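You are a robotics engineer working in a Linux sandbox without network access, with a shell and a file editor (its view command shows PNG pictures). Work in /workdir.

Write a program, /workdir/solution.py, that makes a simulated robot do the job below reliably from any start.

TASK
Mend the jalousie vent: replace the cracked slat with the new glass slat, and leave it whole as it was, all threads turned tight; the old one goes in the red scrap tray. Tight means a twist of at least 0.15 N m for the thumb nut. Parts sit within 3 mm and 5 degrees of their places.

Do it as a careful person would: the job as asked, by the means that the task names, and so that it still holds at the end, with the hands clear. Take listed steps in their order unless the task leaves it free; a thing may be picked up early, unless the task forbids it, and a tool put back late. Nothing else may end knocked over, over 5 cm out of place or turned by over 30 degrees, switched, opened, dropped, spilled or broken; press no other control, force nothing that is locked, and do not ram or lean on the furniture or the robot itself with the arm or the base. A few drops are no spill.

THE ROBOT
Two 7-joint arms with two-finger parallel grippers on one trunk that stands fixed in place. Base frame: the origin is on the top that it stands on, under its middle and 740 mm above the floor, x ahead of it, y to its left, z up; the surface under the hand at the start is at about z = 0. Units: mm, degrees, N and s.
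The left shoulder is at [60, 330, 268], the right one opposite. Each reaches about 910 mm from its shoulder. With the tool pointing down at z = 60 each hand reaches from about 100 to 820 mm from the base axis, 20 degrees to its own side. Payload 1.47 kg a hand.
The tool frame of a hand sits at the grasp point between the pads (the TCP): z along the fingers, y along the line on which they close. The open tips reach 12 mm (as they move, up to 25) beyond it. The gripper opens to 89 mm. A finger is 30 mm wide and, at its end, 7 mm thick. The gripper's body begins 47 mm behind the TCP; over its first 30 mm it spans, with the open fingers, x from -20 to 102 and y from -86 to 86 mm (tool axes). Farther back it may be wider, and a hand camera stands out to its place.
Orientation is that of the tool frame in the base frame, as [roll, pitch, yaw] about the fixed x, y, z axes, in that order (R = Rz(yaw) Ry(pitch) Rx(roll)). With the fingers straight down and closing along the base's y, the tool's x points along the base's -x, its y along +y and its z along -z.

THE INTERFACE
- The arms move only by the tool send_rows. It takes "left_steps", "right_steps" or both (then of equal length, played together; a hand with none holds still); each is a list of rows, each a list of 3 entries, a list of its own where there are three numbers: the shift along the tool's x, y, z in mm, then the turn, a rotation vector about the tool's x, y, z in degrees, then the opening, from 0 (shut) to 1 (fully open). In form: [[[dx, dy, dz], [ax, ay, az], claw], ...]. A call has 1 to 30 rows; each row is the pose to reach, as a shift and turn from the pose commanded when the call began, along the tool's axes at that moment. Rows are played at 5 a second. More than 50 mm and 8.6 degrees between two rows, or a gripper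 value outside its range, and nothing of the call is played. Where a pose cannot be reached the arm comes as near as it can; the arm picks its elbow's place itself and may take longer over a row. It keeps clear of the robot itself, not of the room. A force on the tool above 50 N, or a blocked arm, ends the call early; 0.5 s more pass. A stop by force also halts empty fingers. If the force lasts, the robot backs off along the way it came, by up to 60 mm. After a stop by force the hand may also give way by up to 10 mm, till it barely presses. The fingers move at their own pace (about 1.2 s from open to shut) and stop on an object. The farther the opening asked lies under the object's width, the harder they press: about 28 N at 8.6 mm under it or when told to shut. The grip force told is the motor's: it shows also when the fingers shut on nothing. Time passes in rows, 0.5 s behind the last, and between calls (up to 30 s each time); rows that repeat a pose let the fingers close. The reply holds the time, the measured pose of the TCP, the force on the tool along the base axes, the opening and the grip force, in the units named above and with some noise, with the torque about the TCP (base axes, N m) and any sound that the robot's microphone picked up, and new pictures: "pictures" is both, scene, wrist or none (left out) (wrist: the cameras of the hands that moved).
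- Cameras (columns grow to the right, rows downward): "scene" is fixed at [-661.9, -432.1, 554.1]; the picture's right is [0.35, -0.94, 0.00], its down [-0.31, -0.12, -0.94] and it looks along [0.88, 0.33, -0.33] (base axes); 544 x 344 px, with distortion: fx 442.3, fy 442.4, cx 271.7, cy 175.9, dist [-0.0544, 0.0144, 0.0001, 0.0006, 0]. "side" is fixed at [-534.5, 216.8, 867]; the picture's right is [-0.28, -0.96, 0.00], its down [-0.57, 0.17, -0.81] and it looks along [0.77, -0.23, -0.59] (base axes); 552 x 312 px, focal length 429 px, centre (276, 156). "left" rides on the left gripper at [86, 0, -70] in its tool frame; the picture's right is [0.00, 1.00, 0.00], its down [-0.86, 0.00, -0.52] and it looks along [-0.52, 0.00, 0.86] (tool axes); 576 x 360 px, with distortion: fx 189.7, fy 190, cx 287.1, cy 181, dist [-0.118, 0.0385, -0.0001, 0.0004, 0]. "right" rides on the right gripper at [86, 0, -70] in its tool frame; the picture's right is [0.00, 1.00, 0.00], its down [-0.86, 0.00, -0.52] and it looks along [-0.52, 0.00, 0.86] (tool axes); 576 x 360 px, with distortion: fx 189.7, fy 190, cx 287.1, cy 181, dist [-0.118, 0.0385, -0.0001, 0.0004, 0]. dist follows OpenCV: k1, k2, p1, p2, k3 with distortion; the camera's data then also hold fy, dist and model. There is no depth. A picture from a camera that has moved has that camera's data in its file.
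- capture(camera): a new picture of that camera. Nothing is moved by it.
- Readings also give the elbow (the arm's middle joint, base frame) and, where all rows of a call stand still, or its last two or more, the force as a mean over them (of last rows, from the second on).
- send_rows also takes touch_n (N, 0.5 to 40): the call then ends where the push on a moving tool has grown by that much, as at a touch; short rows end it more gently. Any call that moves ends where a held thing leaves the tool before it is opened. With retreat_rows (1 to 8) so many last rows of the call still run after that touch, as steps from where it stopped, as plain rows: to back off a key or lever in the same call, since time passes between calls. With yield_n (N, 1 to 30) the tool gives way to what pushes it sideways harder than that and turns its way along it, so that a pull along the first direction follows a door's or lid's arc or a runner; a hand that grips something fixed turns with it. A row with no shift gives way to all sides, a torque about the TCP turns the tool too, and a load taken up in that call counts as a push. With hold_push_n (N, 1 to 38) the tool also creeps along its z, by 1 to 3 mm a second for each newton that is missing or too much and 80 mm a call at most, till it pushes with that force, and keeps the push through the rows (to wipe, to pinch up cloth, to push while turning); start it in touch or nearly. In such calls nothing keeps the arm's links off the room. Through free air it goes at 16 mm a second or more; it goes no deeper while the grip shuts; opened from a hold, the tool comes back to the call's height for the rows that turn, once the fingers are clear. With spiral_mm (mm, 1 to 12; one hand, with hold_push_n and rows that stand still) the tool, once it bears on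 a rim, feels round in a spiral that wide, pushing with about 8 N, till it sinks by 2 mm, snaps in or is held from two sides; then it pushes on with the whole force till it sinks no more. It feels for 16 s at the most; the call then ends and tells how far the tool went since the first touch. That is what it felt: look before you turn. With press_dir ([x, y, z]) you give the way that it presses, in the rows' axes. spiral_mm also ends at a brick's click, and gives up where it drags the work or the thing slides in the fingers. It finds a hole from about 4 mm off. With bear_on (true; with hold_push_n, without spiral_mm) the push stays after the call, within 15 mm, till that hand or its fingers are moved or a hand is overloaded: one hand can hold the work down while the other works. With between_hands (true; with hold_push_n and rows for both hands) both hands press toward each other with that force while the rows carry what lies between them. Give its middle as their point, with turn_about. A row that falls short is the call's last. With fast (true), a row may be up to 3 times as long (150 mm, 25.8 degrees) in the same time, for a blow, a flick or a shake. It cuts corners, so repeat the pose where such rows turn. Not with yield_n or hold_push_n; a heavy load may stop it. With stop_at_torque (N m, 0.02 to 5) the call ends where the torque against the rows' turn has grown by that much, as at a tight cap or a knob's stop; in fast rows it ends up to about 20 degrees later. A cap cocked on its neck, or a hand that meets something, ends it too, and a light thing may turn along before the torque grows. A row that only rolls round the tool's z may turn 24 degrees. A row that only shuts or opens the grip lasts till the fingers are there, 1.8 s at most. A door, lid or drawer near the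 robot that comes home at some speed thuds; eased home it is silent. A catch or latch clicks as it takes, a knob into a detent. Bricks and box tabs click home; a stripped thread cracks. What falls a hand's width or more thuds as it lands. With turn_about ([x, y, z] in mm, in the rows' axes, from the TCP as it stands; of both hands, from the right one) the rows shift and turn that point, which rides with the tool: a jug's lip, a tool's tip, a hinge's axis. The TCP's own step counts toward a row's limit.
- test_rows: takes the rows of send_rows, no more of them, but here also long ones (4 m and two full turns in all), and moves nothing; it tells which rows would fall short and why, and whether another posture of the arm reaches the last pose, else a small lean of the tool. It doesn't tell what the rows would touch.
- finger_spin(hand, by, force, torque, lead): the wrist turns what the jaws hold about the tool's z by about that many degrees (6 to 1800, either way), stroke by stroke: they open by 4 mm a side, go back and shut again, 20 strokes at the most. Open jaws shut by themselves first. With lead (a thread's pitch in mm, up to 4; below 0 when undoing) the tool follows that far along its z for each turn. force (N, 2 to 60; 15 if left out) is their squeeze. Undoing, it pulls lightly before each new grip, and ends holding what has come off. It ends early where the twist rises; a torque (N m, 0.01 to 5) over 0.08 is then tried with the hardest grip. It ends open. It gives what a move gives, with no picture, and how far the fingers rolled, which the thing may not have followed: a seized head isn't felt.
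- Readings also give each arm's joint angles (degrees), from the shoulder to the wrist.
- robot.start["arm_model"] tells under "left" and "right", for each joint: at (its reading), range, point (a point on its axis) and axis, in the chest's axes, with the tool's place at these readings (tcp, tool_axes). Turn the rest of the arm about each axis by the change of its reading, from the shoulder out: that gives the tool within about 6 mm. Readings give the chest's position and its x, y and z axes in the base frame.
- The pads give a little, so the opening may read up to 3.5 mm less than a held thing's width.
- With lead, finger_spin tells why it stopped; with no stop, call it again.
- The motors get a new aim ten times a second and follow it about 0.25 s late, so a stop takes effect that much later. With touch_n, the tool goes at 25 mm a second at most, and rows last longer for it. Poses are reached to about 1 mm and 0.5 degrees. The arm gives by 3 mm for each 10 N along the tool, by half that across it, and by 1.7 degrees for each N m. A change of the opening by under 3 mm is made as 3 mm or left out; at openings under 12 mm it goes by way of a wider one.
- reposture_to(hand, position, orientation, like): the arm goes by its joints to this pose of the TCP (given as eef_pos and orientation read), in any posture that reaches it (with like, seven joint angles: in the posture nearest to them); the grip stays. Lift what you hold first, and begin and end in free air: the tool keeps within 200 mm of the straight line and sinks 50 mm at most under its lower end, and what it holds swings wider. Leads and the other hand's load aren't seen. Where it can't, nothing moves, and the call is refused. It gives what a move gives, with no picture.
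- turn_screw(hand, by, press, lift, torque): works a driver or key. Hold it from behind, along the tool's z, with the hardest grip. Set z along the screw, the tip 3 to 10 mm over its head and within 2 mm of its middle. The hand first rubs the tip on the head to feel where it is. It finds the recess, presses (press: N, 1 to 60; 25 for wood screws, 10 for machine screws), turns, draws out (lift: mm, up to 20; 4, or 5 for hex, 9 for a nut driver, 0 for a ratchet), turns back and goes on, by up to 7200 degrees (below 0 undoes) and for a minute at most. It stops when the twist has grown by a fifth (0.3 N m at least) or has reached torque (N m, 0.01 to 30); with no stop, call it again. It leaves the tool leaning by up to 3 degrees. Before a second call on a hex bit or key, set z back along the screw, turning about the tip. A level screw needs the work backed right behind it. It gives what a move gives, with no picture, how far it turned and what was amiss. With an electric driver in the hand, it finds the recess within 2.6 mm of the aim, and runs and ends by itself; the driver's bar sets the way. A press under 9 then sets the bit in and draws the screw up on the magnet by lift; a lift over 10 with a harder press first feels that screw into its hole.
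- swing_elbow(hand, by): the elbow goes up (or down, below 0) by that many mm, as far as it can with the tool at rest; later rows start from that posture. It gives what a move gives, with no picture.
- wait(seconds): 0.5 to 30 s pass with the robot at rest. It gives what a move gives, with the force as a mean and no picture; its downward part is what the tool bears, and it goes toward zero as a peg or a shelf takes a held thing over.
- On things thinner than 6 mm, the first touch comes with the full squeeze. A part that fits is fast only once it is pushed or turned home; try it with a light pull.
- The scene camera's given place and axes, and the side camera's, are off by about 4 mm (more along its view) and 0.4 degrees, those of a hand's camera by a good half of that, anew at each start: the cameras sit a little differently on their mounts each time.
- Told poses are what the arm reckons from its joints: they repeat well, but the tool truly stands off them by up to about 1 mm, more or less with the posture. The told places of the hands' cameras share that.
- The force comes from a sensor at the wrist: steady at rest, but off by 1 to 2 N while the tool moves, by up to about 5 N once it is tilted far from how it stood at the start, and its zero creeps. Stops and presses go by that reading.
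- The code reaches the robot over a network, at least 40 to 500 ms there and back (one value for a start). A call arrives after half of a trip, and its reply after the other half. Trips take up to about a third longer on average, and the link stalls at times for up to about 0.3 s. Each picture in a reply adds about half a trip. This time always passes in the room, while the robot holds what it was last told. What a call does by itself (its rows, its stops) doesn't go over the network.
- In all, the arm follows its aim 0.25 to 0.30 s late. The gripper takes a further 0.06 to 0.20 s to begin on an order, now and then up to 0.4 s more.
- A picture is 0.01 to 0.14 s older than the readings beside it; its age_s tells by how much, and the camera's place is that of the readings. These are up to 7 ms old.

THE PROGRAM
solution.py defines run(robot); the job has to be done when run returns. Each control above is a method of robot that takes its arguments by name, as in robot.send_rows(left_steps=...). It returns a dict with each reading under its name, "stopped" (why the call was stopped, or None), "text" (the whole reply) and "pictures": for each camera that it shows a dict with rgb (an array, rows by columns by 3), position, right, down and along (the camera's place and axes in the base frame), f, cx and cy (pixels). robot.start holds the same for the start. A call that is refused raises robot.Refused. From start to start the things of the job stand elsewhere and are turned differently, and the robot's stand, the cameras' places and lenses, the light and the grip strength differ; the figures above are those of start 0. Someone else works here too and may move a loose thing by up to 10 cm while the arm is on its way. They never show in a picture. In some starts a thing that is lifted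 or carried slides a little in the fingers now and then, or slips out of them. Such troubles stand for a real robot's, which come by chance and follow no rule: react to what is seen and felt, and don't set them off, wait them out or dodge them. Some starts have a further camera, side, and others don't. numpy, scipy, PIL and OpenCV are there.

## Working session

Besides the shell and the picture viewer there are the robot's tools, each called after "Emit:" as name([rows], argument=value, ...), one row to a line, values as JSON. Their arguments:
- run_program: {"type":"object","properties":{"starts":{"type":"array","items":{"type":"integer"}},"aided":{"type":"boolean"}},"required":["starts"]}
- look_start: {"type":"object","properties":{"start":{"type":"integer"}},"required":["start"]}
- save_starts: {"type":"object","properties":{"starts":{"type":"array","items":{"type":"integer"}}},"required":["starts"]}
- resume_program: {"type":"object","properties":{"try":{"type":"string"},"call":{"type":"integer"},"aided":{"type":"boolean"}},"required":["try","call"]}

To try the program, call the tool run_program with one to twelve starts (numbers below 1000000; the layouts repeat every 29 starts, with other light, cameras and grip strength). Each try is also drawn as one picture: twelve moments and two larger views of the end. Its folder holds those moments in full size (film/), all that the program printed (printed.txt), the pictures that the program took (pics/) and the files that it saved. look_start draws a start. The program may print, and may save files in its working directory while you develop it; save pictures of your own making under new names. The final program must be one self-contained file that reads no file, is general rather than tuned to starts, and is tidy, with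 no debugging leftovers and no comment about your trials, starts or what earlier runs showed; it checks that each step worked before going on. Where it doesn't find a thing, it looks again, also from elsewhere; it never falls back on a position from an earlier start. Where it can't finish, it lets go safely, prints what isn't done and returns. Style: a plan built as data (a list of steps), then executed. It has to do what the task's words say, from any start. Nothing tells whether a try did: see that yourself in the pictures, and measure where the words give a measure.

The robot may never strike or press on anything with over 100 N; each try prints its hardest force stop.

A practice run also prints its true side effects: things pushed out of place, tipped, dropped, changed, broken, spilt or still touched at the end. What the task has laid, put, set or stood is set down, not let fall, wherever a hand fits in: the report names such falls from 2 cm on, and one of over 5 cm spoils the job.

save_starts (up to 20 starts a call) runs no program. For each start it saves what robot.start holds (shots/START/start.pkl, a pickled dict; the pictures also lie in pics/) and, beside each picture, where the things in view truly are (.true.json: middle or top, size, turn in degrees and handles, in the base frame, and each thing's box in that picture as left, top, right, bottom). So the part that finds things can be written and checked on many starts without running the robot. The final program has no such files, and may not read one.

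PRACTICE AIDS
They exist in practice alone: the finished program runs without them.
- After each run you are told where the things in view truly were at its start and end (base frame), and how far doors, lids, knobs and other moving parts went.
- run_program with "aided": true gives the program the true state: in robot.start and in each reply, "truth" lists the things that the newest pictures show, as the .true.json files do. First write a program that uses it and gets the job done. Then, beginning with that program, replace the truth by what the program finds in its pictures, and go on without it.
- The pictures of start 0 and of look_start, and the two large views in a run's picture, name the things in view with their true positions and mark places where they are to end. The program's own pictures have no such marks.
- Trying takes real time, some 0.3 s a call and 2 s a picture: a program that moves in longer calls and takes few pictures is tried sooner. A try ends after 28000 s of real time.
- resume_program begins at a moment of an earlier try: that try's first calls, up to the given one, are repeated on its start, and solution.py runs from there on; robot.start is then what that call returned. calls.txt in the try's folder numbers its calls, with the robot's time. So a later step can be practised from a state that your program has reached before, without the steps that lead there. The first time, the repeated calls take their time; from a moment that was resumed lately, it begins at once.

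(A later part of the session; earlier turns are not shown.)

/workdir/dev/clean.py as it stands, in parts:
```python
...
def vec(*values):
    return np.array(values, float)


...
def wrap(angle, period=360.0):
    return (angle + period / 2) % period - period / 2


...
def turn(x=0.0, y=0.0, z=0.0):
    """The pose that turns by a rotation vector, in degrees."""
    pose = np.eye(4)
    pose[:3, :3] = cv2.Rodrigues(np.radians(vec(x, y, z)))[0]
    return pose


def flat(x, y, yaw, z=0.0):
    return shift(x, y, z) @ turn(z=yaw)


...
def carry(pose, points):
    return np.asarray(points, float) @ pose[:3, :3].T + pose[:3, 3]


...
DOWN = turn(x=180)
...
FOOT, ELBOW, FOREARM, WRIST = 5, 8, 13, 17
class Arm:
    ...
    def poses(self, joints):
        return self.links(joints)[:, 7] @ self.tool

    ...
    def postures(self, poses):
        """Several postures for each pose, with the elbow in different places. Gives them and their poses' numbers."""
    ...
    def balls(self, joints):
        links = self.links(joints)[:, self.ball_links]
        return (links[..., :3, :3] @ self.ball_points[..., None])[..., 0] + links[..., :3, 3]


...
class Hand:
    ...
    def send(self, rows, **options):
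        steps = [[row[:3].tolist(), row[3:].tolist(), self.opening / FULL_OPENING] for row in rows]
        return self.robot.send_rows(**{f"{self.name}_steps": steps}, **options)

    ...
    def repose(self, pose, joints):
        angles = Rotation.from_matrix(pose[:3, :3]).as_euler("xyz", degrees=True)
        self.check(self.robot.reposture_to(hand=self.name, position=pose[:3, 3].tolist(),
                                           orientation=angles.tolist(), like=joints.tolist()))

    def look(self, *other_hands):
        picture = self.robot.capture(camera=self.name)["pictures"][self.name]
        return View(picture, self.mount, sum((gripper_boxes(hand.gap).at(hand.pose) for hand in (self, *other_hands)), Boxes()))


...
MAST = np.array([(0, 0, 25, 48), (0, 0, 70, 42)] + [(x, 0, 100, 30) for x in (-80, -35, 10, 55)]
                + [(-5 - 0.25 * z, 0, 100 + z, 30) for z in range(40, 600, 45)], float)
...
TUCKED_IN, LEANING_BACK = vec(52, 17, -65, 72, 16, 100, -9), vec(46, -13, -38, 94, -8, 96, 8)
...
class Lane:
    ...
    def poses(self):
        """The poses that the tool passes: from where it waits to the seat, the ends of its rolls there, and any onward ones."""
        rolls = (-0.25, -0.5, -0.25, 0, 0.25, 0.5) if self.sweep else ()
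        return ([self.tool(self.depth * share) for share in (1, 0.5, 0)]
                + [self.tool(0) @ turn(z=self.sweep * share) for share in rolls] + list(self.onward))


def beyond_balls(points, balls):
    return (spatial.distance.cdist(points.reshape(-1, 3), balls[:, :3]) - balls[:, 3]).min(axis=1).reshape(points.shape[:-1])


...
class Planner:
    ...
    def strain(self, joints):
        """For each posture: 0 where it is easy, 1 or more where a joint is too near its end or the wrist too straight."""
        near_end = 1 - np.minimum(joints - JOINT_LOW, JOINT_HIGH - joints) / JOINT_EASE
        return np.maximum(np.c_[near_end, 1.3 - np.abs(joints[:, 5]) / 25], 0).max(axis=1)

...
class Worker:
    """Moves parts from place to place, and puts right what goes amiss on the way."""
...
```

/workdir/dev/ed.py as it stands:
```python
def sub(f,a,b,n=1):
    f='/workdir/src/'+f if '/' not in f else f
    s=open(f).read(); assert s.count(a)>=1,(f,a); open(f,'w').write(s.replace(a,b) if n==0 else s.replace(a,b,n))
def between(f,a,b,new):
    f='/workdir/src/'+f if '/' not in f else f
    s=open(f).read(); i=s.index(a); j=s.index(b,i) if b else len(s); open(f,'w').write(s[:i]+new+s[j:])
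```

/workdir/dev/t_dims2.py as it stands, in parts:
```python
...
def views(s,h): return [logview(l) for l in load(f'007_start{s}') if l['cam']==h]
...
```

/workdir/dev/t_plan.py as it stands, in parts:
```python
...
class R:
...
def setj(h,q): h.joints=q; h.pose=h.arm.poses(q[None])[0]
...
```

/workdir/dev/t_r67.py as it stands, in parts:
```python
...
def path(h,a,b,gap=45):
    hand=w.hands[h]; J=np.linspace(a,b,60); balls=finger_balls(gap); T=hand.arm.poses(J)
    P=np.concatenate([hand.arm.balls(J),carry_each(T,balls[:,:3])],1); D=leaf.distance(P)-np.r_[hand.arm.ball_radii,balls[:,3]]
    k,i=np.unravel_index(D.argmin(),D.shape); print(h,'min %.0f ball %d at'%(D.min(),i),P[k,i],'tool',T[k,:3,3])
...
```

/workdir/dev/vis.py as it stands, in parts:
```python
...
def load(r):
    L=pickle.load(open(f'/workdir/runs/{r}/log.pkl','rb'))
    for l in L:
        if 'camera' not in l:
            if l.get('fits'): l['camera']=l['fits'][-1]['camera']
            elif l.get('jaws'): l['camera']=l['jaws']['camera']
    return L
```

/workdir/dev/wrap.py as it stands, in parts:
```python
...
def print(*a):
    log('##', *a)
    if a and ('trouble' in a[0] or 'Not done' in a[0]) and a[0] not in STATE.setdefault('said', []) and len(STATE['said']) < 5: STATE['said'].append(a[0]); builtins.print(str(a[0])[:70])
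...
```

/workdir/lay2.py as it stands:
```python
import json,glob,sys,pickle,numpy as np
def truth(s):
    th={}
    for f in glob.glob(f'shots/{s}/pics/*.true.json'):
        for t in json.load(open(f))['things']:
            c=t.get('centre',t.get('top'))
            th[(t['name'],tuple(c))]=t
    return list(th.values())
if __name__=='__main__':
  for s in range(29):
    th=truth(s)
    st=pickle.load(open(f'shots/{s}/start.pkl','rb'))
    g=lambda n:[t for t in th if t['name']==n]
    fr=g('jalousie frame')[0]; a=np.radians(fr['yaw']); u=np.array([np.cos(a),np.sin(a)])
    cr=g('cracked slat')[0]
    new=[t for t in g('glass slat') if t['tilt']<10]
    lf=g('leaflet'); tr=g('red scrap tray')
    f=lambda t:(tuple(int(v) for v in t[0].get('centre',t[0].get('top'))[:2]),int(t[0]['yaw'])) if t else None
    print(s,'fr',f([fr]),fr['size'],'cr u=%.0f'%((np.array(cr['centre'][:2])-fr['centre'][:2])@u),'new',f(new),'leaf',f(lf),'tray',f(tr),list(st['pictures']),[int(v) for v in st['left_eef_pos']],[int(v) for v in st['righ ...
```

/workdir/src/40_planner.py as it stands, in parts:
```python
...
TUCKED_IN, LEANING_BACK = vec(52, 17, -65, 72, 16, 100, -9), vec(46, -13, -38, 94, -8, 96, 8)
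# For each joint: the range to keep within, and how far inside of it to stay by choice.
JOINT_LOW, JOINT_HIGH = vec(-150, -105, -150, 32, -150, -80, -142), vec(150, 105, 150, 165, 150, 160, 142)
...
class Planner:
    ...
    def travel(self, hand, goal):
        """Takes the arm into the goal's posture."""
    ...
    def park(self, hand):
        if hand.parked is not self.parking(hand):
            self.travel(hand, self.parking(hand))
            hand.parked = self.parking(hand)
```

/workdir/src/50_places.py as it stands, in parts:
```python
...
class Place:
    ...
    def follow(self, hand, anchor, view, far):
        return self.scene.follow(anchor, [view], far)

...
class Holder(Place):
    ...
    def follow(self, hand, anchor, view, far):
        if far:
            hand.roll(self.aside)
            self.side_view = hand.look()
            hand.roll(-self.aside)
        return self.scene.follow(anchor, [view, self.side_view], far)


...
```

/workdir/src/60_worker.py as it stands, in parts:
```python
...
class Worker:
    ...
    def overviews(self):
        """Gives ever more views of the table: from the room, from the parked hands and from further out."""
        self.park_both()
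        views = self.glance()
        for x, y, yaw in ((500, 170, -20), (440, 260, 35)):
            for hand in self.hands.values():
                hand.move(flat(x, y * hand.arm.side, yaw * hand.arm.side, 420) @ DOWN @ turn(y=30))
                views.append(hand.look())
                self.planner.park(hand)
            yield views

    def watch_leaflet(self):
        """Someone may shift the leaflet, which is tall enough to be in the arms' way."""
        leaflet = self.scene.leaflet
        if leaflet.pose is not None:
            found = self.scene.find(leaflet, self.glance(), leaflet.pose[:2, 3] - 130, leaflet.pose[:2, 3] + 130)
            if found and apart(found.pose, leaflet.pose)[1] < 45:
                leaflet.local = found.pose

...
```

```bash
cd /workdir; cat > /tmp/d4.py <<'E'
import sys; sys.path.insert(0,'/workdir/dev')
from t_plan import *
r=R(); r.start=pickle.load(open('shots/19/start.pkl','rb')); w=Worker(r)
def ext(h,q):
    b=h.arm.balls(q[None])[0]; o=b[:,1]*h.arm.side+h.arm.ball_radii; k=o[FOOT:].argmax()+FOOT
    return 'out %.0f ball %d low %.0f back %.0f mast %.0f strain %.2f'%(o[k],k,(b[ELBOW:,2]-h.arm.ball_radii[ELBOW:]).min(),(b[FOOT:,0]-h.arm.ball_radii[FOOT:]).min(),(beyond_balls(b,MAST)-h.arm.ball_radii)[FOOT:].min(),w.planner.strain(q[None])[0])
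for h in w.hands.values(): setj(h,TUCKED_IN)
for h in w.hands.values():
    print(h.name,'park',TUCKED_IN,ext(h,TUCKED_IN))
    for x,y,yaw in ((500,170,-20),(440,260,35)):
        goal=flat(x,y*h.arm.side,yaw*h.arm.side,420)@DOWN@turn(y=30)
        J,n=h.arm.postures(goal[None])
        for q in J: print('     ',q,ext(h,q))
        print()
E
python3 /tmp/d4.py; cat src/28_scene.py
```

```text
left park [ 52.  17. -65.  72.  16. 100.  -9.] out 407 ball 10 low 423 back -61 mast 196 strain 0.00
      [ 141.   36. -138.  118.   35.   62.  -26.] out 451 ball 5 low 393 back -87 mast 150 strain 0.83
      [ 70. -32. -37. 119. -29.  59.  21.] out 569 ball 10 low 400 back -75 mast 217 strain 0.00
      [ 46. -26. -20. 120. -14.  55.  10.] out 528 ball 10 low 411 back -67 mast 191 strain 0.00
      [ 20. -24.   0. 120.   0.  54.  -0.] out 486 ball 10 low 414 back -68 mast 179 strain 0.00
      [ -6. -26.  20. 120.  14.  55. -10.] out 438 ball 10 low 411 back -80 mast 186 strain 0.00
      [-30. -32.  37. 119.  29.  59. -21.] out 375 ball 10 low 400 back -87 mast 175 strain 0.00
      [-102.   36.  138.  118.  -35.   62.   26.] out 583 ball 10 low 393 back -13 mast 302 strain 0.83

      [ 143.   46. -142.  123.   11.   69.   32.] out 452 ball 5 low 368 back -129 mast 122 strain 0.88
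      [ 73. -38. -30. 119. -48.  90.  81.] out 581 ball 10 low 387 back -76 mast 221 strain 0.00
      [ 54. -33. -19. 121. -39.  82.  74.] out 555 ball 10 low 397 back -76 mast 199 strain 0.00
      [ 28. -31.  -2. 122. -28.  75.  65.] out 509 ball 10 low 402 back -91 mast 181 strain 0.00
      [  1. -33.  16. 123. -15.  70.  54.] out 450 ball 10 low 398 back -115 mast 182 strain 0.00
      [-25. -40.  33. 123.   2.  68.  40.] out 368 ball 10 low 381 back -127 mast 161 strain 0.00
      [-99.  41. 147. 119. -51.  94.  84.] out 590 ball 10 low 380 back -9 mast 299 strain 0.95

right park [ 52.  17. -65.  72.  16. 100.  -9.] out 407 ball 10 low 423 back -61 mast 196 strain 0.00
      [-101.   36.  138.  118.  -35.   62.   26.] out 583 ball 10 low 393 back -13 mast 302 strain 0.83
      [-30. -32.  37. 119.  29.  59. -21.] out 375 ball 10 low 400 back -87 mast 175 strain 0.00
      [ -6. -26.  20. 120.  14.  55. -10.] out 438 ball 10 low 411 back -80 mast 186 strain 0.00
      [ 20. -24.  -0. 120.   0.  54.  -0.] out 486 ball 10 low 414 back -68 mast 179 strain 0.00
      [ 46. -26. -20. 120. -14.  55.  10.] out 528 ball 10 low 411 back -67 mast 191 strain 0.00
      [ 70. -32. -37. 119. -29.  59.  21.] out 569 ball 10 low 400 back -75 mast 217 strain 0.00
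      [ 141.   36. -138.  118.   35.   62.  -26.] out 451 ball 5 low 393 back -87 mast 150 strain 0.83

      [-99.  41. 147. 119. -51.  94.  84.] out 590 ball 10 low 380 back -9 mast 299 strain 0.95
      [-25. -40.  33. 123.   2.  68.  40.] out 368 ball 10 low 382 back -127 mast 161 strain 0.00
      [  1. -33.  16. 123. -15.  70.  54.] out 450 ball 10 low 398 back -115 mast 182 strain 0.00
      [ 28. -31.  -2. 122. -28.  75.  65.] out 509 ball 10 low 402 back -91 mast 181 strain 0.00
      [ 54. -33. -19. 121. -39.  82.  74.] out 555 ball 10 low 398 back -76 mast 199 strain 0.00
      [ 73. -38. -30. 119. -48.  90.  81.] out 581 ball 10 low 387 back -76 mast 221 strain 0.00
      [ 143.   46. -142.  123.   11.   69.   32.] out 452 ball 5 low 368 back -129 mast 122 strain 0.88



# ---------------------------------------------------------------- where the things are

WHOLE_TABLE = vec(0, -680), vec(1020, 680)
# How far off a thing may be, in mm and degrees: seen from close by, held in the jaws, and come to rest in its seat.
CLOSE_BY = vec(6, 6, 0.7, 0.1, 0.1, 3)
IN_JAWS = vec(3, 0.2, 1, 0.2, 4, 0.2)
IN_SEAT = vec(3, 3, 3, 3, 3, 3)
ANYHOW = vec(15, 15, 15, 25, 25, 25)


class Scene:
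    """The things of the job, and what the pictures tell of their places."""

    def __init__(self):
        self.frame, self.holder = Thing("vent", FRAME), Thing("slat holder", HOLDER)
        self.tray, self.leaflet = Thing("scrap tray", TRAY), Thing("leaflet", LEAFLET)
        self.slats = [Thing(f"slat {k + 1}", SLAT, seat, self.frame) for k, seat in enumerate(SLAT_SEATS)]
        self.things = [self.frame, self.tray, self.leaflet, self.holder, *self.slats,
                       Thing("new slat", SLAT, shift(z=10) @ turn(z=90), self.holder),
                       Thing("keeper bar", BAR, shift(z=POST_TOP), self.frame),
                       Thing("first nut", NUT, shift(-STUD_OFFSET, 0, BAR_TOP), self.frame),
                       Thing("second nut", NUT, shift(STUD_OFFSET, 0, BAR_TOP), self.frame)]

    def __getitem__(self, name):
        return next(thing for thing in self.things if thing.name == name)

    def standing(self):
        return [thing for thing in self.things if thing.bearer is None and thing.pose is not None]

    def riders(self, bearer):
        return [thing for thing in self.things if thing.bearer is bearer and thing.kind.snug]

    def boxes(self, *but):
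        return sum((thing.kind.body.at(thing.pose) for thing in self.things if thing.pose is not None and thing not in but), Boxes())

    def obstacles(self, *but):
        """What the arms keep clear of. The leaflet is tall and seen only from afar, so it is given a wider berth."""
        ignored = self.leaflet.pose is None or self.leaflet in but
        return self.boxes(*but) + (Boxes() if ignored else LEAFLET_BERTH.at(self.leaflet.pose))

    def within_vent(self, points):
        """How far inside of the vent's outline the points lie, seen from above."""
        return np.min(vec(160, 88) - np.abs(carry(inverse(self.frame.pose), points)[..., :2]), axis=-1)

    def shape_of(self, thing):
        solids = thing.kind.solids + [solid.at(rider.local) for rider in self.riders(thing) for solid in rider.kind.solids]
        own = sum((rider.kind.body.at(rider.local) for rider in self.things if rider.bearer is thing), thing.kind.body)
        return Shape(solids, 360 / thing.kind.turns, own if thing.kind is not TRAY else Boxes())

    def others(self, thing, colour=None):
        """The boxes of all but this thing and what it bears; with a colour, of the parts that are of it."""
        return self.boxes(*(other for other in self.things if thing in (other, other.bearer)
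                            or colour and not (isinstance(other.kind, Part) and other.kind.solids[0].colour == colour)))

    def measure(self, thing, pose, views, spread, reaches=(6, 3, 2), **options):
        return fit(self.shape_of(thing), pose, views, spread, reaches, self.others(thing), **options)

    def find(self, thing, views, low, high):
        """The best fit for a thing that stands on the table between two corners, or None."""
        shape, others, fits = self.shape_of(thing), self.others(thing), []
        peaks = search(shape, views, low, high, 10, 4, others)
        for pose, score in (peak for peak in peaks if peak[1] > max(0.12, peaks[0][1] / 2)):
            starts = [pose, pose @ turn(z=180)] if thing is self.leaflet else [pose]
            if len(shape.solids) == 1:
                starts += self.silhouettes(thing, shape, views, pose[:3, 3]).climb(np.array(starts * 20), ON_TABLE, resting=False)[:1]
            for found in (fit(shape, start, views, ON_TABLE, (10, 6, 4, 3), others) for start in starts):
                if found.support > 0.15 and found.agreeing > 15:
                    fits.append((score * found.support, len(fits), found))
        return max(fits)[-1] if fits else None

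    def find_all(self, views):
        """Looks for the things that aren't found yet. Tells whether none is missing, or the leaflet lies over some."""
        for thing in (self.frame, self.tray, self.leaflet, self.holder):
            found = thing.local is None and self.find(thing, views, *WHOLE_TABLE)
            if found:
                thing.local = found.pose
        return len(self.standing()) == 4 or self.leaflet.local is None and self.find_toppled_leaflet(views)

    def find_toppled_leaflet(self, views):
        found = self.find(Thing("leaflet", TOPPLED_LEAFLET), views, *WHOLE_TABLE)
        if found:
            self.leaflet.local = found.pose @ tipped(TOPPLED)
        return bool(found)

    def silhouettes(self, thing, shape, views, around):
        return Silhouettes(shape, views, self.others(thing), self.others(thing, shape.solids[0].colour), around)

    def confirm(self, part, view):
        """The fit of a part close to where it is taken to be."""
        return self.silhouettes(part, self.shape_of(part), [view], part.pose[:3, 3]).best_fit([part.pose], IN_SEAT)

    def follow(self, thing, views, far=False):
        """Measures a thing on the table anew from close by; with far, it may have been moved. Tells whether it is seen."""
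        starts = [levelled(thing.pose)]
        if thing is self.frame:
            found = far and self.find(thing, views, thing.pose[:2, 3] - 130, thing.pose[:2, 3] + 130)
            starts += [found.pose] if found and apart(found.pose, thing.pose)[1] < 60 else []
            found = max((self.measure(thing, start, views, CLOSE_BY, (10, 5, 3, 2)) for start in starts), key=lambda one: one.support)
        else:
            silhouettes = self.silhouettes(thing, self.shape_of(thing), views, thing.pose[:3, 3])
            if far:
                seeds = np.array([shift(*offset) @ starts[0] for offset in lattice(*[np.arange(-108, 109, 12)] * 2, 0)])
                starts += silhouettes.climb(seeds, ON_TABLE, resting=False)
            found = silhouettes.best_fit(starts, CLOSE_BY)
        if found.convincing:
            thing.local = found.pose
        return found.convincing

    def follow_in_jaws(self, part, views):
        """Measures how a held part has slid along the pads, and if that doesn't fit, how far it has swung between them.
        The hand's own camera sees a slat edge-on, and can't tell its swing."""
        pads = part.bearer.pose @ shift(z=PAD)
        grip = inverse(pads) @ part.pose
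        silhouettes = self.silhouettes(part, Shape([solid.at(grip) for solid in part.kind.solids]), views, pads[:3, 3])
        found = silhouettes.best_fit([pads @ shift(x=along) for along in (0, -16, -8, 8, 16)], IN_JAWS)
        if found.fill < 0.5 and (len(views) > 1 or part.kind.width(part.grasp) > 10):
            seeds = pads @ nudges(lattice((-10, 0, 10), (-8, 0, 8), range(-60, 61, 6)) @ np.eye(6)[[0, 2, 4]])
            found = silhouettes.best_fit([found.pose] + silhouettes.climb(seeds, vec(6, 0, 4, 0, 6, 0), resting=False), IN_JAWS)
        if found.convincing:
            part.rest(found.pose @ grip, part.bearer)

    def find_lost(self, part, views, around, reach, seats=()):
        """The pose of a part that lies anyhow within reach of that point, or None. It most likely lies in a seat or level."""
        middle = part.kind.middle
        shape = Shape([solid.at(inverse(middle)) for solid in part.kind.solids])
        silhouettes, random = self.silhouettes(part, shape, views, around), np.random.default_rng(0)
        across = np.arange(-reach, reach, 9)
        spots = lattice(across + around[0], across + around[1], np.arange(6, 125, 12)).reshape(len(across), -1, 3)
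        shown = sum(shown for _, shown in silhouettes.look_up(spots)).ravel() - spots[..., 2].ravel() / 400
        spots = spots.reshape(-1, 3)[np.argsort(-shown)[:int(part.kind.size[0] * 2)]]
        sixes = random.normal(size=(4000, 6)) * vec(3, 3, 3, 12, 12, 0)
        sixes[:, 3] = np.where(random.random(len(sixes)) < 0.5, sixes[:, 3], random.uniform(-180, 180, len(sixes)))
        seeds = np.array([flat(*spot[:2], random.uniform(0, 360), spot[2]) for spot in random.choice(spots, len(sixes))]) @ nudges(sixes)
        spread = ANYHOW * (1, 1, 1, 1, *[min(1, 100 / part.kind.size[0])] * 2)
        rough = silhouettes.best_fit(silhouettes.climb(seeds, spread, resting=True), IN_SEAT)
        if rough.fill < 0.4 or rough.area < part.kind.size[0] * 3:
            return None

        def sound(guesses):
            fits = (silhouettes.best_fit([guess], IN_SEAT) for guess in guesses)
            return [found for found in fits if found.support > rough.support - 0.05 and found.area > 0.8 * rough.area]

        seated = sound(seat @ middle for seat in seats if apart(seat @ middle, rough.pose)[0] < 40)
        lying = [found for found in sound(raised(levelled(rough.pose), rough.pose[2, 3]) @ lie for lie in part.kind.lies)
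                 if abs(silhouettes.clearance(found.pose[None])[0]) < 2.4]
        return max(seated or lying or [rough], key=lambda found: found.area * (1 + found.support / 4)).pose @ inverse(middle)

    def taped_slat(self, views):
        """The slat that is marked as cracked by blue tape, or None."""
        face = lattice(np.linspace(-65, 65, 40), 0, np.linspace(35, 73, 12))
        blue = [np.sum(evidence(views, "blue", carry(slat.pose, face), self.boxes(slat))) for slat in self.slats]
        second, first = sorted(blue)[-2:]
        return self.slats[np.argmax(blue)] if first > 2 * second + 2 else None
```

```bash
cd /workdir; cat > /tmp/d4.py <<'E'
import sys; sys.path.insert(0,'/workdir/dev')
from t_plan import *
r=R(); r.start=pickle.load(open('shots/19/start.pkl','rb')); w=Worker(r)
def m(h,q):
    b=h.arm.balls(q[None])[0]; o=b[:,1]*h.arm.side+h.arm.ball_radii; bk=b[:,0]-h.arm.ball_radii
    return o[FOOT:].max(),bk[FOOT:ELBOW].min(),bk[ELBOW:].min(),(beyond_balls(b,MAST)-h.arm.ball_radii)[FOOT:].min()
for h in w.hands.values(): setj(h,TUCKED_IN)
h=w.hands['left']; print('park',vec(*m(h,TUCKED_IN)),'lean',vec(*m(h,LEANING_BACK)),'old',vec(*m(h,vec(71,-32,-38,119,-30,60,22))))
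rng=np.random.default_rng(0)
for x,y,yaw,z,p in ((560,170,-20,430,30),(600,170,-20,430,30),(640,170,-20,440,30),(560,60,-30,430,30),(520,260,35,420,15),(560,300,35,430,20),(480,250,60,430,0),(450,200,90,430,0),(560,330,60,430,10)):
    goal=flat(x,y,yaw,z)@DOWN@turn(y=p)
    J,miss=h.arm.follow(TUCKED_IN+rng.normal(0,30,(600,7)),goal,25); J=wrap(J[miss<.5]); J=J[w.planner.strain(J)<.3]
    M=np.array([m(h,q) for q in J]); c=np.maximum(M[:,0]-407,0)+np.maximum(-61-M[:,1],0)*.5+np.maximum(-M[:,2],0)+np.abs(J-TUCKED_IN).max(1)*.3
    for k in np.argsort(c)[:1]:
        path=np.array([m(h,q) for q in np.linspace(TUCKED_IN,J[k],20)])
        print((x,y,yaw,p),J[k],M[k],'path',path[:,0].max().round(),path[:,1:].min(0),'cam',carry(goal,(86,0,-70)))
E
python3 /tmp/d4.py
```

```text
park [407. -61.  50. 196.] lean [506. -57. -21. 191.] old [570. -75. -25. 218.]
(560, 170, -20, 30) [-71. -42.  59. 105.  52.  73. -36.] [362.   1. -33. 123.] path 484.0 [-61. -68. 123.] cam [597. 156. 534.]
(600, 170, -20, 30) [-76. -30.  70.  99.  42.  65. -30.] [368.  15. -14. 176.] path 475.0 [-61. -36. 176.] cam [637. 156. 534.]
(640, 170, -20, 30) [ 86.  34. -99.  88.  49.  71. -32.] [382. -78.  21. 185.] path 407.0 [-78.  21. 185.] cam [677. 156. 544.]
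(560, 60, -30, 30) [-90. -67.  55.  94.  83.  99. -42.] [387.  32.   0.  96.] path 536.0 [ -61. -133.   73.] cam [594.  40. 534.]
(520, 260, 35, 15) [-46. -16.  50.  99.   3.  80.  39.] [401.  -2. -29. 225.] path 471.0 [-61. -29. 179.] cam [573. 297. 510.]
(560, 300, 35, 20) [-81. -30.  68.  95.  21.  78.  22.] [376.  22.  -4. 183.] path 485.0 [-61. -33. 179.] cam [607. 333. 525.]
(480, 250, 60, 0) [-79. -28.  65.  89.  26. 102.  49.] [373.  20.  -6. 188.] path 484.0 [-61. -30. 179.] cam [523. 324. 500.]
(450, 200, 90, 0) [-90. -53.  54.  90.  47. 118.  67.] [388.  33.   1. 132.] path 533.0 [ -61. -100.  118.] cam [450. 286. 500.]
(560, 330, 60, 10) [  72.   35. -101.   80.   29.   97.   38.] [413. -74.  49. 192.] path 413.0 [-74.  49. 192.] cam [596. 393. 514.]
```

```bash
cd /workdir; cat >> /tmp/d4.py <<'E'
print()
from scipy.optimize import least_squares
for dj1,yaw,p in ((0,-90,30),(0,-75,30),(0,-130,30),(0,-120,45),(-20,-140,30),(-20,90,30),(-25,110,30)):
    base=TUCKED_IN+vec(dj1,0,0,0,0,0,0)
    Rw=(flat(0,0,yaw,0)@DOWN@turn(y=p))[:3,:3]
    best=None
    for j7 in (-100,0,100):
        s=least_squares(lambda x:Rotation.from_matrix(h.arm.poses(np.r_[base[:4],x][None])[0,:3,:3].T@Rw).as_rotvec(),vec(16,100,j7))
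        q=np.r_[base[:4],wrap(s.x)]
        if s.cost<1e-6 and q[5]>0: best=q
    P=h.arm.poses(best[None])[0]
    print(dj1,yaw,p,best,vec(*m(h,best)),'tcp',P[:3,3],'cam',carry(P,(86,0,-70)),'strain %.2f'%w.planner.strain(best[None])[0], 'right tcp',w.hands['right'].arm.poses(best[None])[0,:3,3])
E
python3 /tmp/d4.py | tail -7; cat dev/t_find.py; cat dev/trial_drops.py | head -30; tail -30 dev/wrap.py | cut -c1-220; cat build.sh
```

```text
0 -90 30 [ 52.  17. -65.  72.  46. 103. -93.] [407. -61.  50. 196.] tcp [562. 186. 461.] cam [562. 146. 564.] strain 0.00 right tcp [ 562. -186.  461.]
0 -75 30 [ 52.  17. -65.  72.  46.  96. -80.] [407. -61.  50. 196.] tcp [593. 195. 469.] cam [604. 157. 573.] strain 0.00 right tcp [ 593. -195.  469.]
0 -130 30 [  52.   17.  -65.   72.   38.  122. -131.] [407. -61.  50. 196.] tcp [478. 207. 438.] cam [453. 177. 541.] strain 0.25 right tcp [ 479. -207.  438.]
0 -120 45 [  52.   17.  -65.   72.   57.  124. -112.] [407. -61.  50. 196.] tcp [470. 137. 481.] cam [464. 128. 592.] strain 0.00 right tcp [ 470. -137.  481.]
-20 -140 30 [  32.   17.  -65.   72.   23.  130. -166.] [529. -40.  64. 182.] tcp [435. 401. 426.] cam [404. 376. 529.] strain 2.61 right tcp [ 435. -401.  426.]
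-20 90 30 [ 32.  17. -65.  72. -10.  85.  60.] [668. -40.  64. 182.] tcp [534. 610. 482.] cam [534. 649. 585.] strain 0.00 right tcp [ 534. -610.  482.]
-25 110 30 [ 27.  17. -65.  72. -13.  92.  73.] [704. -34.  67. 181.] tcp [476. 648. 474.] cam [462. 685. 577.] strain 0.00 right tcp [ 476. -647.  474.]
# replay the survey on logged pictures, compare with the truth
import sys; sys.path.insert(0,'/workdir/dev')
from vis import *
def one(r):
    L=load(r)
    if len(L)<8: return r+' -'
    s=int(r.split('start')[1]); T={}
    for l in L[:14]:
        for t in l['truth'] or []:
            n='holder' if t['name']=='glass slat' and t['tilt']<10 else t['name']; T.setdefault(n,t)
    for t in truth(s%29):
        n='holder' if t['name']=='glass slat' and t['tilt']<10 else t['name']; T.setdefault(n,t)
    room=sum(l['cam'] not in HANDS for l in L[:3]); sc=Scene(); V=[logview(l) for l in L[:room+4]]
    sc.find_all(V); out=[]
    for th,n in ((sc.frame,'jalousie frame'),(sc.tray,'red scrap tray'),(sc.leaflet,'leaflet'),(sc.holder,'holder')):
        t=T[n]; c=t.get('centre',t.get('top'))
        if th.pose is None: out.append(n[:4]+' NONE'); continue
        e=np.linalg.norm(th.pose[:2,3]-c[:2]); a=abs(wrap(yaw_of(th.pose)-t['yaw'],180/th.kind.turns))
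        out.append('%.0f/%.0f%s'%(e,a,' BAD '+n if e>14 or a>8 else ''))
    return r+' '+' '.join(out)
if __name__=='__main__':
    from multiprocessing import Pool
    R=sorted(x for x in os.listdir('/workdir/runs') if x.startswith(tuple(sys.argv[1:])) and os.path.exists('/workdir/runs/%s/log.pkl'%x))
    for o in Pool(2).imap(one,R): print(o,flush=True)
rng = np.random.default_rng(START or 0)
def phase(): return ('lift', rng.uniform(20, 60)) if rng.random() < 0.2 else ('travel', rng.uniform(0.1, 1.0))
CR, NW = ('cracked slat', 'scrap tray'), ('new slat', "cracked slat's seat")
n = ['first nut', 'second nut'][rng.integers(2)]
NT, BR = (n, ['table', n + "'s seat"][rng.integers(2)]), ('keeper bar', ['table', "keeper bar's seat"][rng.integers(2)])
DROPS = [{CR: ('lift', rng.uniform(50, 90)), NT: phase()}, {NW: ('enter', rng.uniform(55, 90)), NT: phase()},
         {CR: ('travel', rng.uniform(0.03, 0.3)), BR: phase()}, {NW: phase(), NT: phase()}][(START or 0) % 4]
log('DROPS', DROPS)
def drop(hand):
    log('## FORCED DROP', hand.load.name, r1((hand.load.pose @ hand.load.kind.middle)[:3, 3]))
    keep = hand.opening; hand.opening = min(hand.gap + 4, 89); hand.send([np.zeros(6)] * 2); hand.opening = keep
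    hand.play([np.zeros(6)] * 2)
@patch(Worker, 'move_part')
def _(real, w, part, target): STATE['step'] = (part, target); return real(w, part, target)
PLAN[:] = [(p[0], Worker.move_part, *p[2:]) if len(p) > 2 else p for p in PLAN]
@patch(Worker, 'get_clear')
def _(real, w):
    d = DROPS.get(STATE.get('step'))
    if d and d[0] == 'lift' and w.hand.load and w.hand.exit:
        del DROPS[STATE['step']]; w.hand.move(shift(*w.hand.exit.way * d[1]) @ w.hand.pose, pace=4, touch_n=7); drop(w.hand)
    return real(w)
@patch(Clips, 'enter')
def _(real, place, hand, part, lane):
    d = DROPS.get(STATE.get('step'))
    if d and d[0] == 'enter':
        del DROPS[STATE['step']]; hand.move(lane.tool(d[1]), pace=4); drop(hand)
    return real(place, hand, part, lane)
@patch(Planner, 'travel')
def _(real, pl, hand, goal):
    d = DROPS.get(STATE.get('step'))
    before = part.pose; real(sc, part, view)
    log('   jaws@%s %s d%s %s %s' % (PICS[-1]['tag'], part.name, r1(six_of(inverse(before) @ part.pose)), quality(), true_of(part, part.pose)))
    PICS[-1]['jaws'] = dict(n=len(view), name=part.name, before=before, after=part.pose, tool=part.bearer.pose)
@patch(Scene, 'find_lost')
def _(real, sc, part, views, around, reach, seats=()):
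    PICS[-1]['lost'] = dict(name=part.name, n=len(views), around=around, reach=reach, seats=seats, things=state_of(sc))
    pose = real(sc, part, views, around, reach, seats)
    log('   lost@%s %s %s %s %s' % (PICS[-1]['tag'], part.name, pose is not None and p6(pose @ part.kind.middle), quality(), true_of(part, pose)))
    return pose
@patch(Chooser, 'pick')
def _(real, c, part, *a):
    r = real(c, part, *a)
    if not r: log('   pick None'); return r
    hand, lane = r
    log('   pick %s from %s by %s cost%.1f grasp%s way%s sweep%d' % (part.name, type(part.place).__name__, hand.name, lane.cost, r1(six_of(lane.grasp @ DOWN), 0), r1(lane.way), lane.sweep)); return hand, lane
@patch(Chooser, 'put')
def _(real, c, hand, part, target):
    lane = real(c, hand, part, target)
    log('   put %s in %s %s' % (part.name, type(target).__name__, lane and 'cost%.1f seat%s tilt%.0f sweep%d' % (lane.cost, p6(lane.seat), tilt_of(lane.seat), lane.sweep))); return lane
@patch(Worker, '__init__')
def _(real, w, robot): real(w, robot); STATE['w'] = w
START = int(os.getcwd().split('start')[-1]) if 'start' in os.getcwd() else None
if os.path.exists('/workdir/dev/trial.py'): exec(open('/workdir/dev/trial.py').read())
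_run = run
def run(robot):
    try: _run(Spy(robot))
    except Exception:
        log(traceback.format_exc()); builtins.print('CRASH', traceback.format_exc()[-300:])
    finally:
        pickle.dump(PICS, open('log.pkl', 'wb')); log('cpu', time.process_time())
#!/bin/bash
# build.sh [dev]
cd /workdir; cat src/*.py > dev/clean.py
if [ "$1" = dev ]; then cat dev/clean.py dev/wrap.py > solution.py; else cp dev/clean.py solution.py; fi
python3 -m py_compile solution.py; wc -l solution.py
mkdir -p /tmp/smoke && cd /tmp/smoke && python3 - <<'P'
import runpy,pickle
g=runpy.run_path('/workdir/solution.py')
class R:
    class Refused(Exception): pass
    start=pickle.load(open('/workdir/shots/0/start.pkl','rb'))
g['Worker'](R()); print('smoke ok')
P
```

```bash
cd /workdir; cp -r src dev/src_ctx10a; python3 - <<'E'
import sys; sys.path.insert(0,'dev')
from ed import *
sub('40_planner.py','''# For each joint: the range''','''# With only its wrist turned from there, its camera looks straight down on the table.
LOOKOUTS = vec(52, 17, -65, 72, 46, 103, -93), vec(52, 17, -65, 72, 38, 122, -131)
# For each joint: the range''')
between('60_worker.py','        for x, y, yaw in ((500, 170, -20)','    def watch_leaflet','''        for posture in LOOKOUTS:
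            for hand in self.hands.values():
                self.planner.travel(hand, posture)
                views.append(hand.look())
                self.planner.park(hand)
            yield views

''')
sub('60_worker.py','from the parked hands and from further out','from the parked hands and from their lookouts')
E
ls runs/025_start177/pics | wc -l; cat runs/025_start177/printed.txt | head -20; awk '{print $1,$2,$4}' runs/025_start177/calls.txt | sed -n '330,560p' | tr '\n' ';' | sed 's/send_rows/s/g; s/reposture_to/R/g; s/capture/c/g'
```

```text
782
find the vent, the new slat and the scrap tray
stand the leaflet up, should it have toppled
find what was hidden
find the cracked slat
undo the first thumb nut
undo the second thumb nut
take the keeper bar off
lay the cracked slat in the scrap tray
fit the new slat
put the keeper bar back
  trouble: something is in the way
  trouble: the keeper bar has moved
tighten the first thumb nut
  trouble: the first nut slipped out of the fingers
tighten the second thumb nut
  trouble: the left arm falls short
  trouble: the left hand is caught
  trouble: the left arm falls short
  trouble: the left arm falls short
  trouble: the second nut can't be found
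330 629.5 s;331 629.8 c;332 632.1 s;333 632.4 c;334 634.2 s;335 634.5 c;336 651.8 R;337 653.4 s;338 653.7 c;339 656.1 s;340 656.4 c;341 658.3 s;342 658.6 c;343 681.5 R;344 684.1 R;345 685.6 R;346 685.9 c;347 687.8 s;348 691.4 s;349 691.7 c;350 693.1 s;351 694.1 s;352 695.1 s;353 696.2 s;354 697.6 s;355 699.2 s;356 703.2 s;357 703.5 c;358 707.6 R;359 707.9 c;360 710.1 s;361 712.5 s;362 712.8 c;363 714.6 s;364 715.6 s;365 716.7 s;366 717.8 s;367 719.8 s;368 726.2 s;369 727.6 s;370 727.9 c;371 729.2 s;372 730.2 s;373 731.2 s;374 732.3 s;375 734.7 s;376 738.3 s;377 742.3 s;378 745.7 s;379 749.3 s;380 752.9 s;381 756.3 s;382 760.0 s;383 763.6 s;384 767.0 s;385 770.7 s;386 774.3 s;387 777.9 s;388 782.1 s;389 785.5 s;390 789.1 s;391 792.7 s;392 796.4 s;393 800.0 s;394 801.9 s;395 803.7 s;396 805.5 s;397 806.9 s;398 810.4 s;399 810.6 c;400 811.3 c;401 811.8 c;402 812.1 c;403 812.6 c;404 818.1 R;405 819.8 s;406 821.7 R;407 825.4 R;408 826.9 R;409 827.2 c;410 829.1 s;411 832.7 s;412 833.0 c;413 834.4 s;414 835.5 s;415 836.5 s;416 837.5 s;417 839.0 s;418 840.6 s;419 844.6 s;420 844.9 c;421 849.4 R;422 851.3 R;423 851.5 c;424 854.0 s;425 857.3 s;426 857.7 c;427 860.1 s;428 861.1 s;429 862.1 s;430 863.3 s;431 864.6 s;432 882.0 s;433 883.4 s;434 884.7 s;435 885.7 s;436 887.4 s;437 889.0 s;438 891.4 s;439 894.8 s;440 898.0 s;441 901.5 s;442 901.8 c;443 902.3 c;444 902.7 c;445 903.2 c;446 907.3 R;447 909.7 R;448 911.6 R;449 913.2 s;450 913.5 c;451 915.9 s;452 916.2 c;453 918.1 s;454 918.5 c;455 932.6 R;456 932.9 c;457 933.3 c;458 933.7 c;459 934.1 c;460 936.9 s;461 937.2 c;462 939.5 R;463 942.1 s;464 942.4 c;465 944.7 R;466 960.4 s;467 960.7 c;468 963.7 R;469 966.1 s;470 966.3 c;471 969.3 R;472 986.5 c;473 986.9 c;474 987.4 c;475 987.8 c;476 993.9 R;477 996.2 R;478 997.8 s;479 998.0 c;480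 1000.5 s;481 1000.8 c;482 1002.6 s;483 1002.9 c;484 1021.4 R;485 1022.8 R;486 1024.4 s;487 1024.7 c;488 1027.1 s;489 1027.4 c;490 1029.3 s;491 1029.5 c;492 1044.8 c;493 1045.3 c;494 1045.7 c;495 1046.1 c;496 1051.0 R;497 1053.0 R;498 1055.4 R;499 1057.0 s;500 1057.2 c;501 1059.7 s;502 1059.9 c;503 1061.7 s;504 1062.0 c;505 1075.1 R;506 1075.3 c;507 1075.8 c;508 1076.2 c;509 1076.6 c;510 1079.4 s;511 1079.6 c;512 1082.0 R;513 1084.4 s;514 1084.7 c;515 1087.0 R;516 1102.1 s;517 1102.4 c;518 1105.5 R;519 1107.8 s;520 1108.0 c;521 1111.0 R;522 1126.9 c;523 1127.3 c;524 1127.7 c;525 1128.2 c;526 1133.8 R;527 1135.5 s;528 1135.7 c;529 1138.1 s;530 1138.4 c;531 1140.1 s;532 1140.4 c;533 1154.0 R;534 1154.3 c;535 1154.7 c;536 1155.1 c;537 1155.5 c;538 1158.9 s;539 1159.2 c;540 1162.5 R;541 1164.9 s;542 1165.1 c;543 1167.5 R;544 1182.6 s;545 1182.9 c;546 1185.9 R;547 1188.2 s;548 1188.5 c;549 1191.5 R;550 1207.0 c;551 1207.6 c;552 1208.0 c;553 1208.5 c;554 1215.9 R;555 1217.5 s;556 1217.8 c;557 1220.2 s;558 1220.5 c;559 1222.4 s;560 1222.7 c;
```

View /workdir/runs/025_start177/film.png

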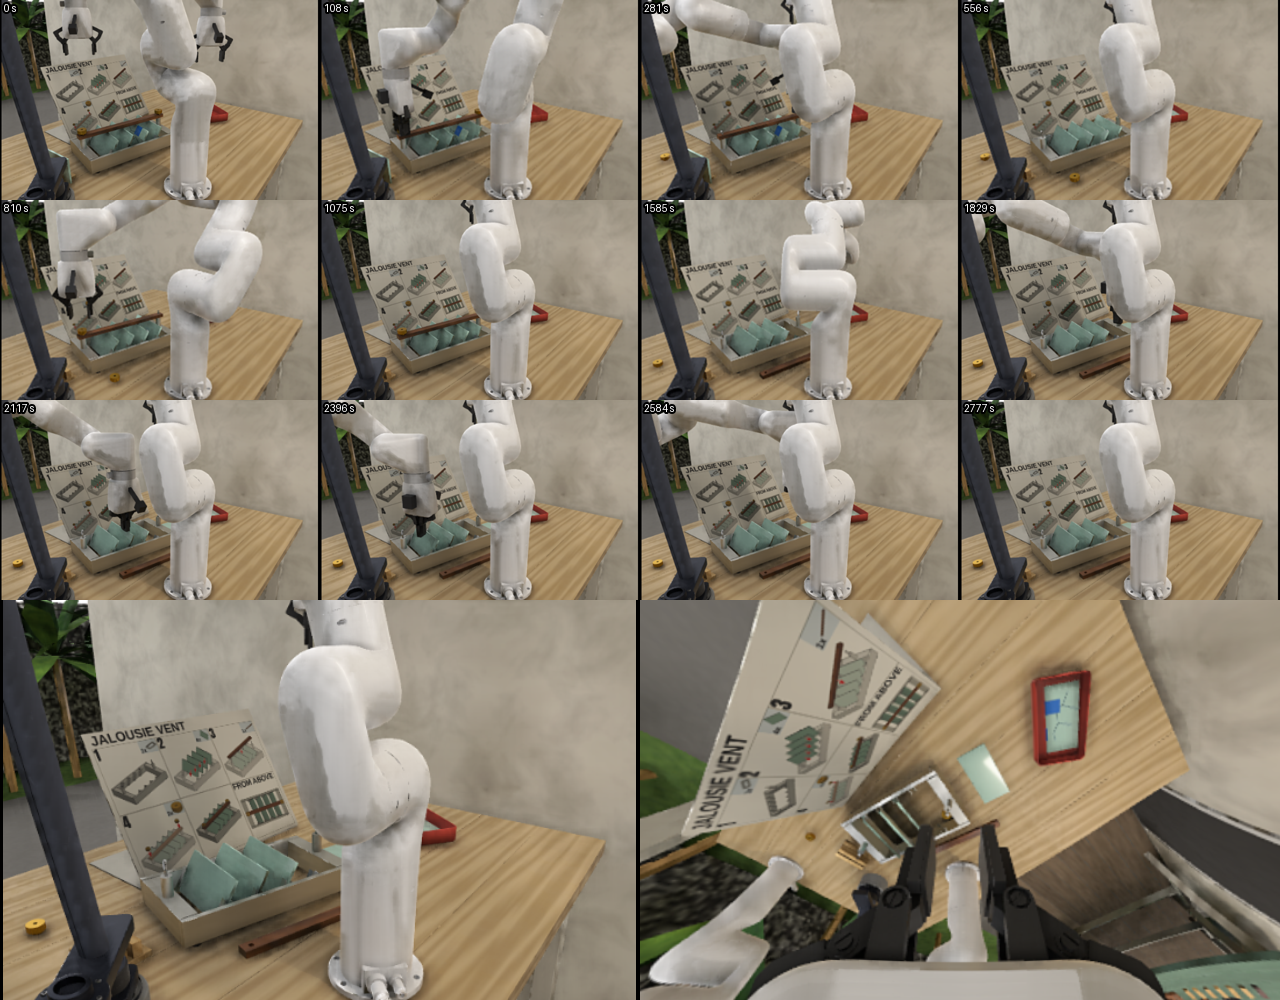

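```bash
cd /workdir; ls runs/025_start177/pics | grep png | sed -n '95,125p' | tr '\n' ' '; cat dev/pics.py; cat runs/025_start177/pics/$(ls runs/025_start177/pics | grep json | sed -n 100p)
```

```text
183_scene.png 184_side.png 185_left.png 186_right.png 190_left.png 193_left.png 202_left.png 206_left.png 213_left.png 214_scene.png 215_side.png 216_left.png 217_right.png 221_right.png 224_right.png 233_right.png 236_right.png 240_right.png 250_right.png 251_scene.png 252_side.png 253_left.png 254_right.png 259_right.png 261_right.png 265_right.png 274_right.png 277_right.png 280_right.png 289_right.png 290_scene.png # pics.py run tag... : montage of logged pictures
import sys; sys.path.insert(0,'/workdir/dev')
from vis import *
L={l['tag']:l for l in load(sys.argv[1])}
ims=[]
for t in sys.argv[2:]:
    if t not in L: print('no',t,[k for k in L if abs(int(k)-int(t))<8]); continue
    im=L[t]['pic']['rgb'][:,:,::-1].astype(np.uint8).copy(); im=cv2.resize(im,(576,360)); cv2.putText(im,t,(4,16),0,.55,(0,255,255),1); ims.append(im)
while len(ims)%2: ims.append(ims[0]*0)
cv2.imwrite('/workdir/view/m.png',np.vstack([np.hstack(ims[i:i+2]) for i in range(0,len(ims),2)]))
{"position": [378.8, -291.3, 182.8], "right": [-0.8664, -0.4994, -0.0014], "down": [-0.4282, 0.7414, 0.5166], "along": [-0.2569, 0.4483, -0.8563], "f": 189.7, "cx": 287.1, "cy": 181.0, "fy": 190.0, "dist": [-0.118, 0.0385, -0.0001, 0.0004, 0], "model": "radial", "age_s": 0.04}
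```

```bash
cd /workdir; cat > dev/rp.py <<'E'
# rp.py run n... : montage of a run's own pictures (clean builds)
import sys,glob,cv2,json,numpy as np
ims=[]
for t in sys.argv[2:]:
    f=glob.glob('/workdir/runs/%s/pics/%03d_*.png'%(sys.argv[1],int(t)))
    if not f: print('no',t); continue
    im=cv2.resize(cv2.imread(f[0]),(576,360)); cv2.putText(im,f[0].split('/')[-1][:-4],(4,16),0,.55,(0,255,255),1); ims.append(im)
    print(t,json.load(open(f[0][:-3]+'json')).get('position') if glob.glob(f[0][:-3]+'json') else '')
while len(ims)%2: ims.append(ims[0]*0)
cv2.imwrite('/workdir/view/m.png',np.vstack([np.hstack(ims[i:i+2]) for i in range(0,len(ims),2)]))
E
python3 dev/rp.py 025_start177 420 423 426 442 443 444
```

```text
no 420
no 423
no 426
no 442
no 443
444 [147.1, -40.6, 239.5]
```

View /workdir/view/m.png

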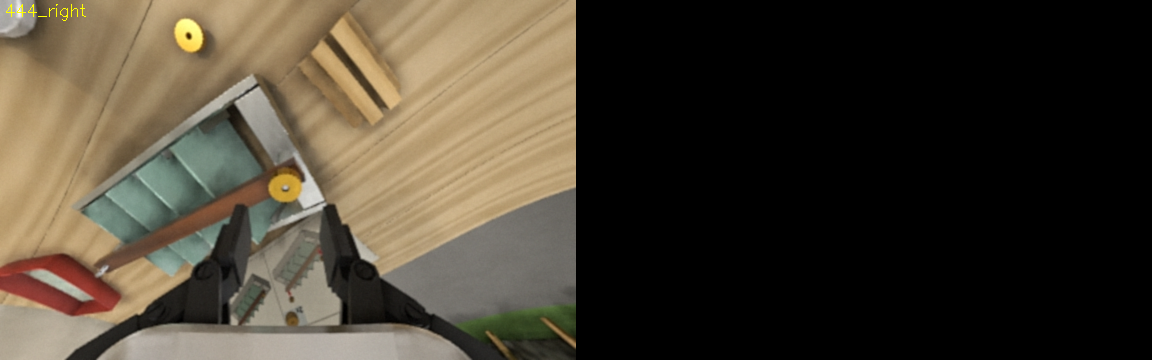

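```bash
cd /workdir; L=$(ls runs/025_start177/pics | grep png | cut -d_ -f1 | sort -n | awk '$1>=444 && $1<=510' | tr '\n' ' '); echo $L; set -- $L; python3 dev/rp.py 025_start177 ${8} ${9} ${10} ${11} ${14} ${16}
```

```text
444 445 446 447 448 454 457 465 468 472 489 490 491 492 497 499 501 503 504 505 506 508
465 [71.5, -211.0, 158.7]
468 [466.7, -292.0, 236.3]
472 [464.8, -290.7, 203.1]
489 [-502.5, -184.2, 425.9]
492 [647.8, -318.2, 499.2]
499 [510.4, -349.5, 269.2]
```

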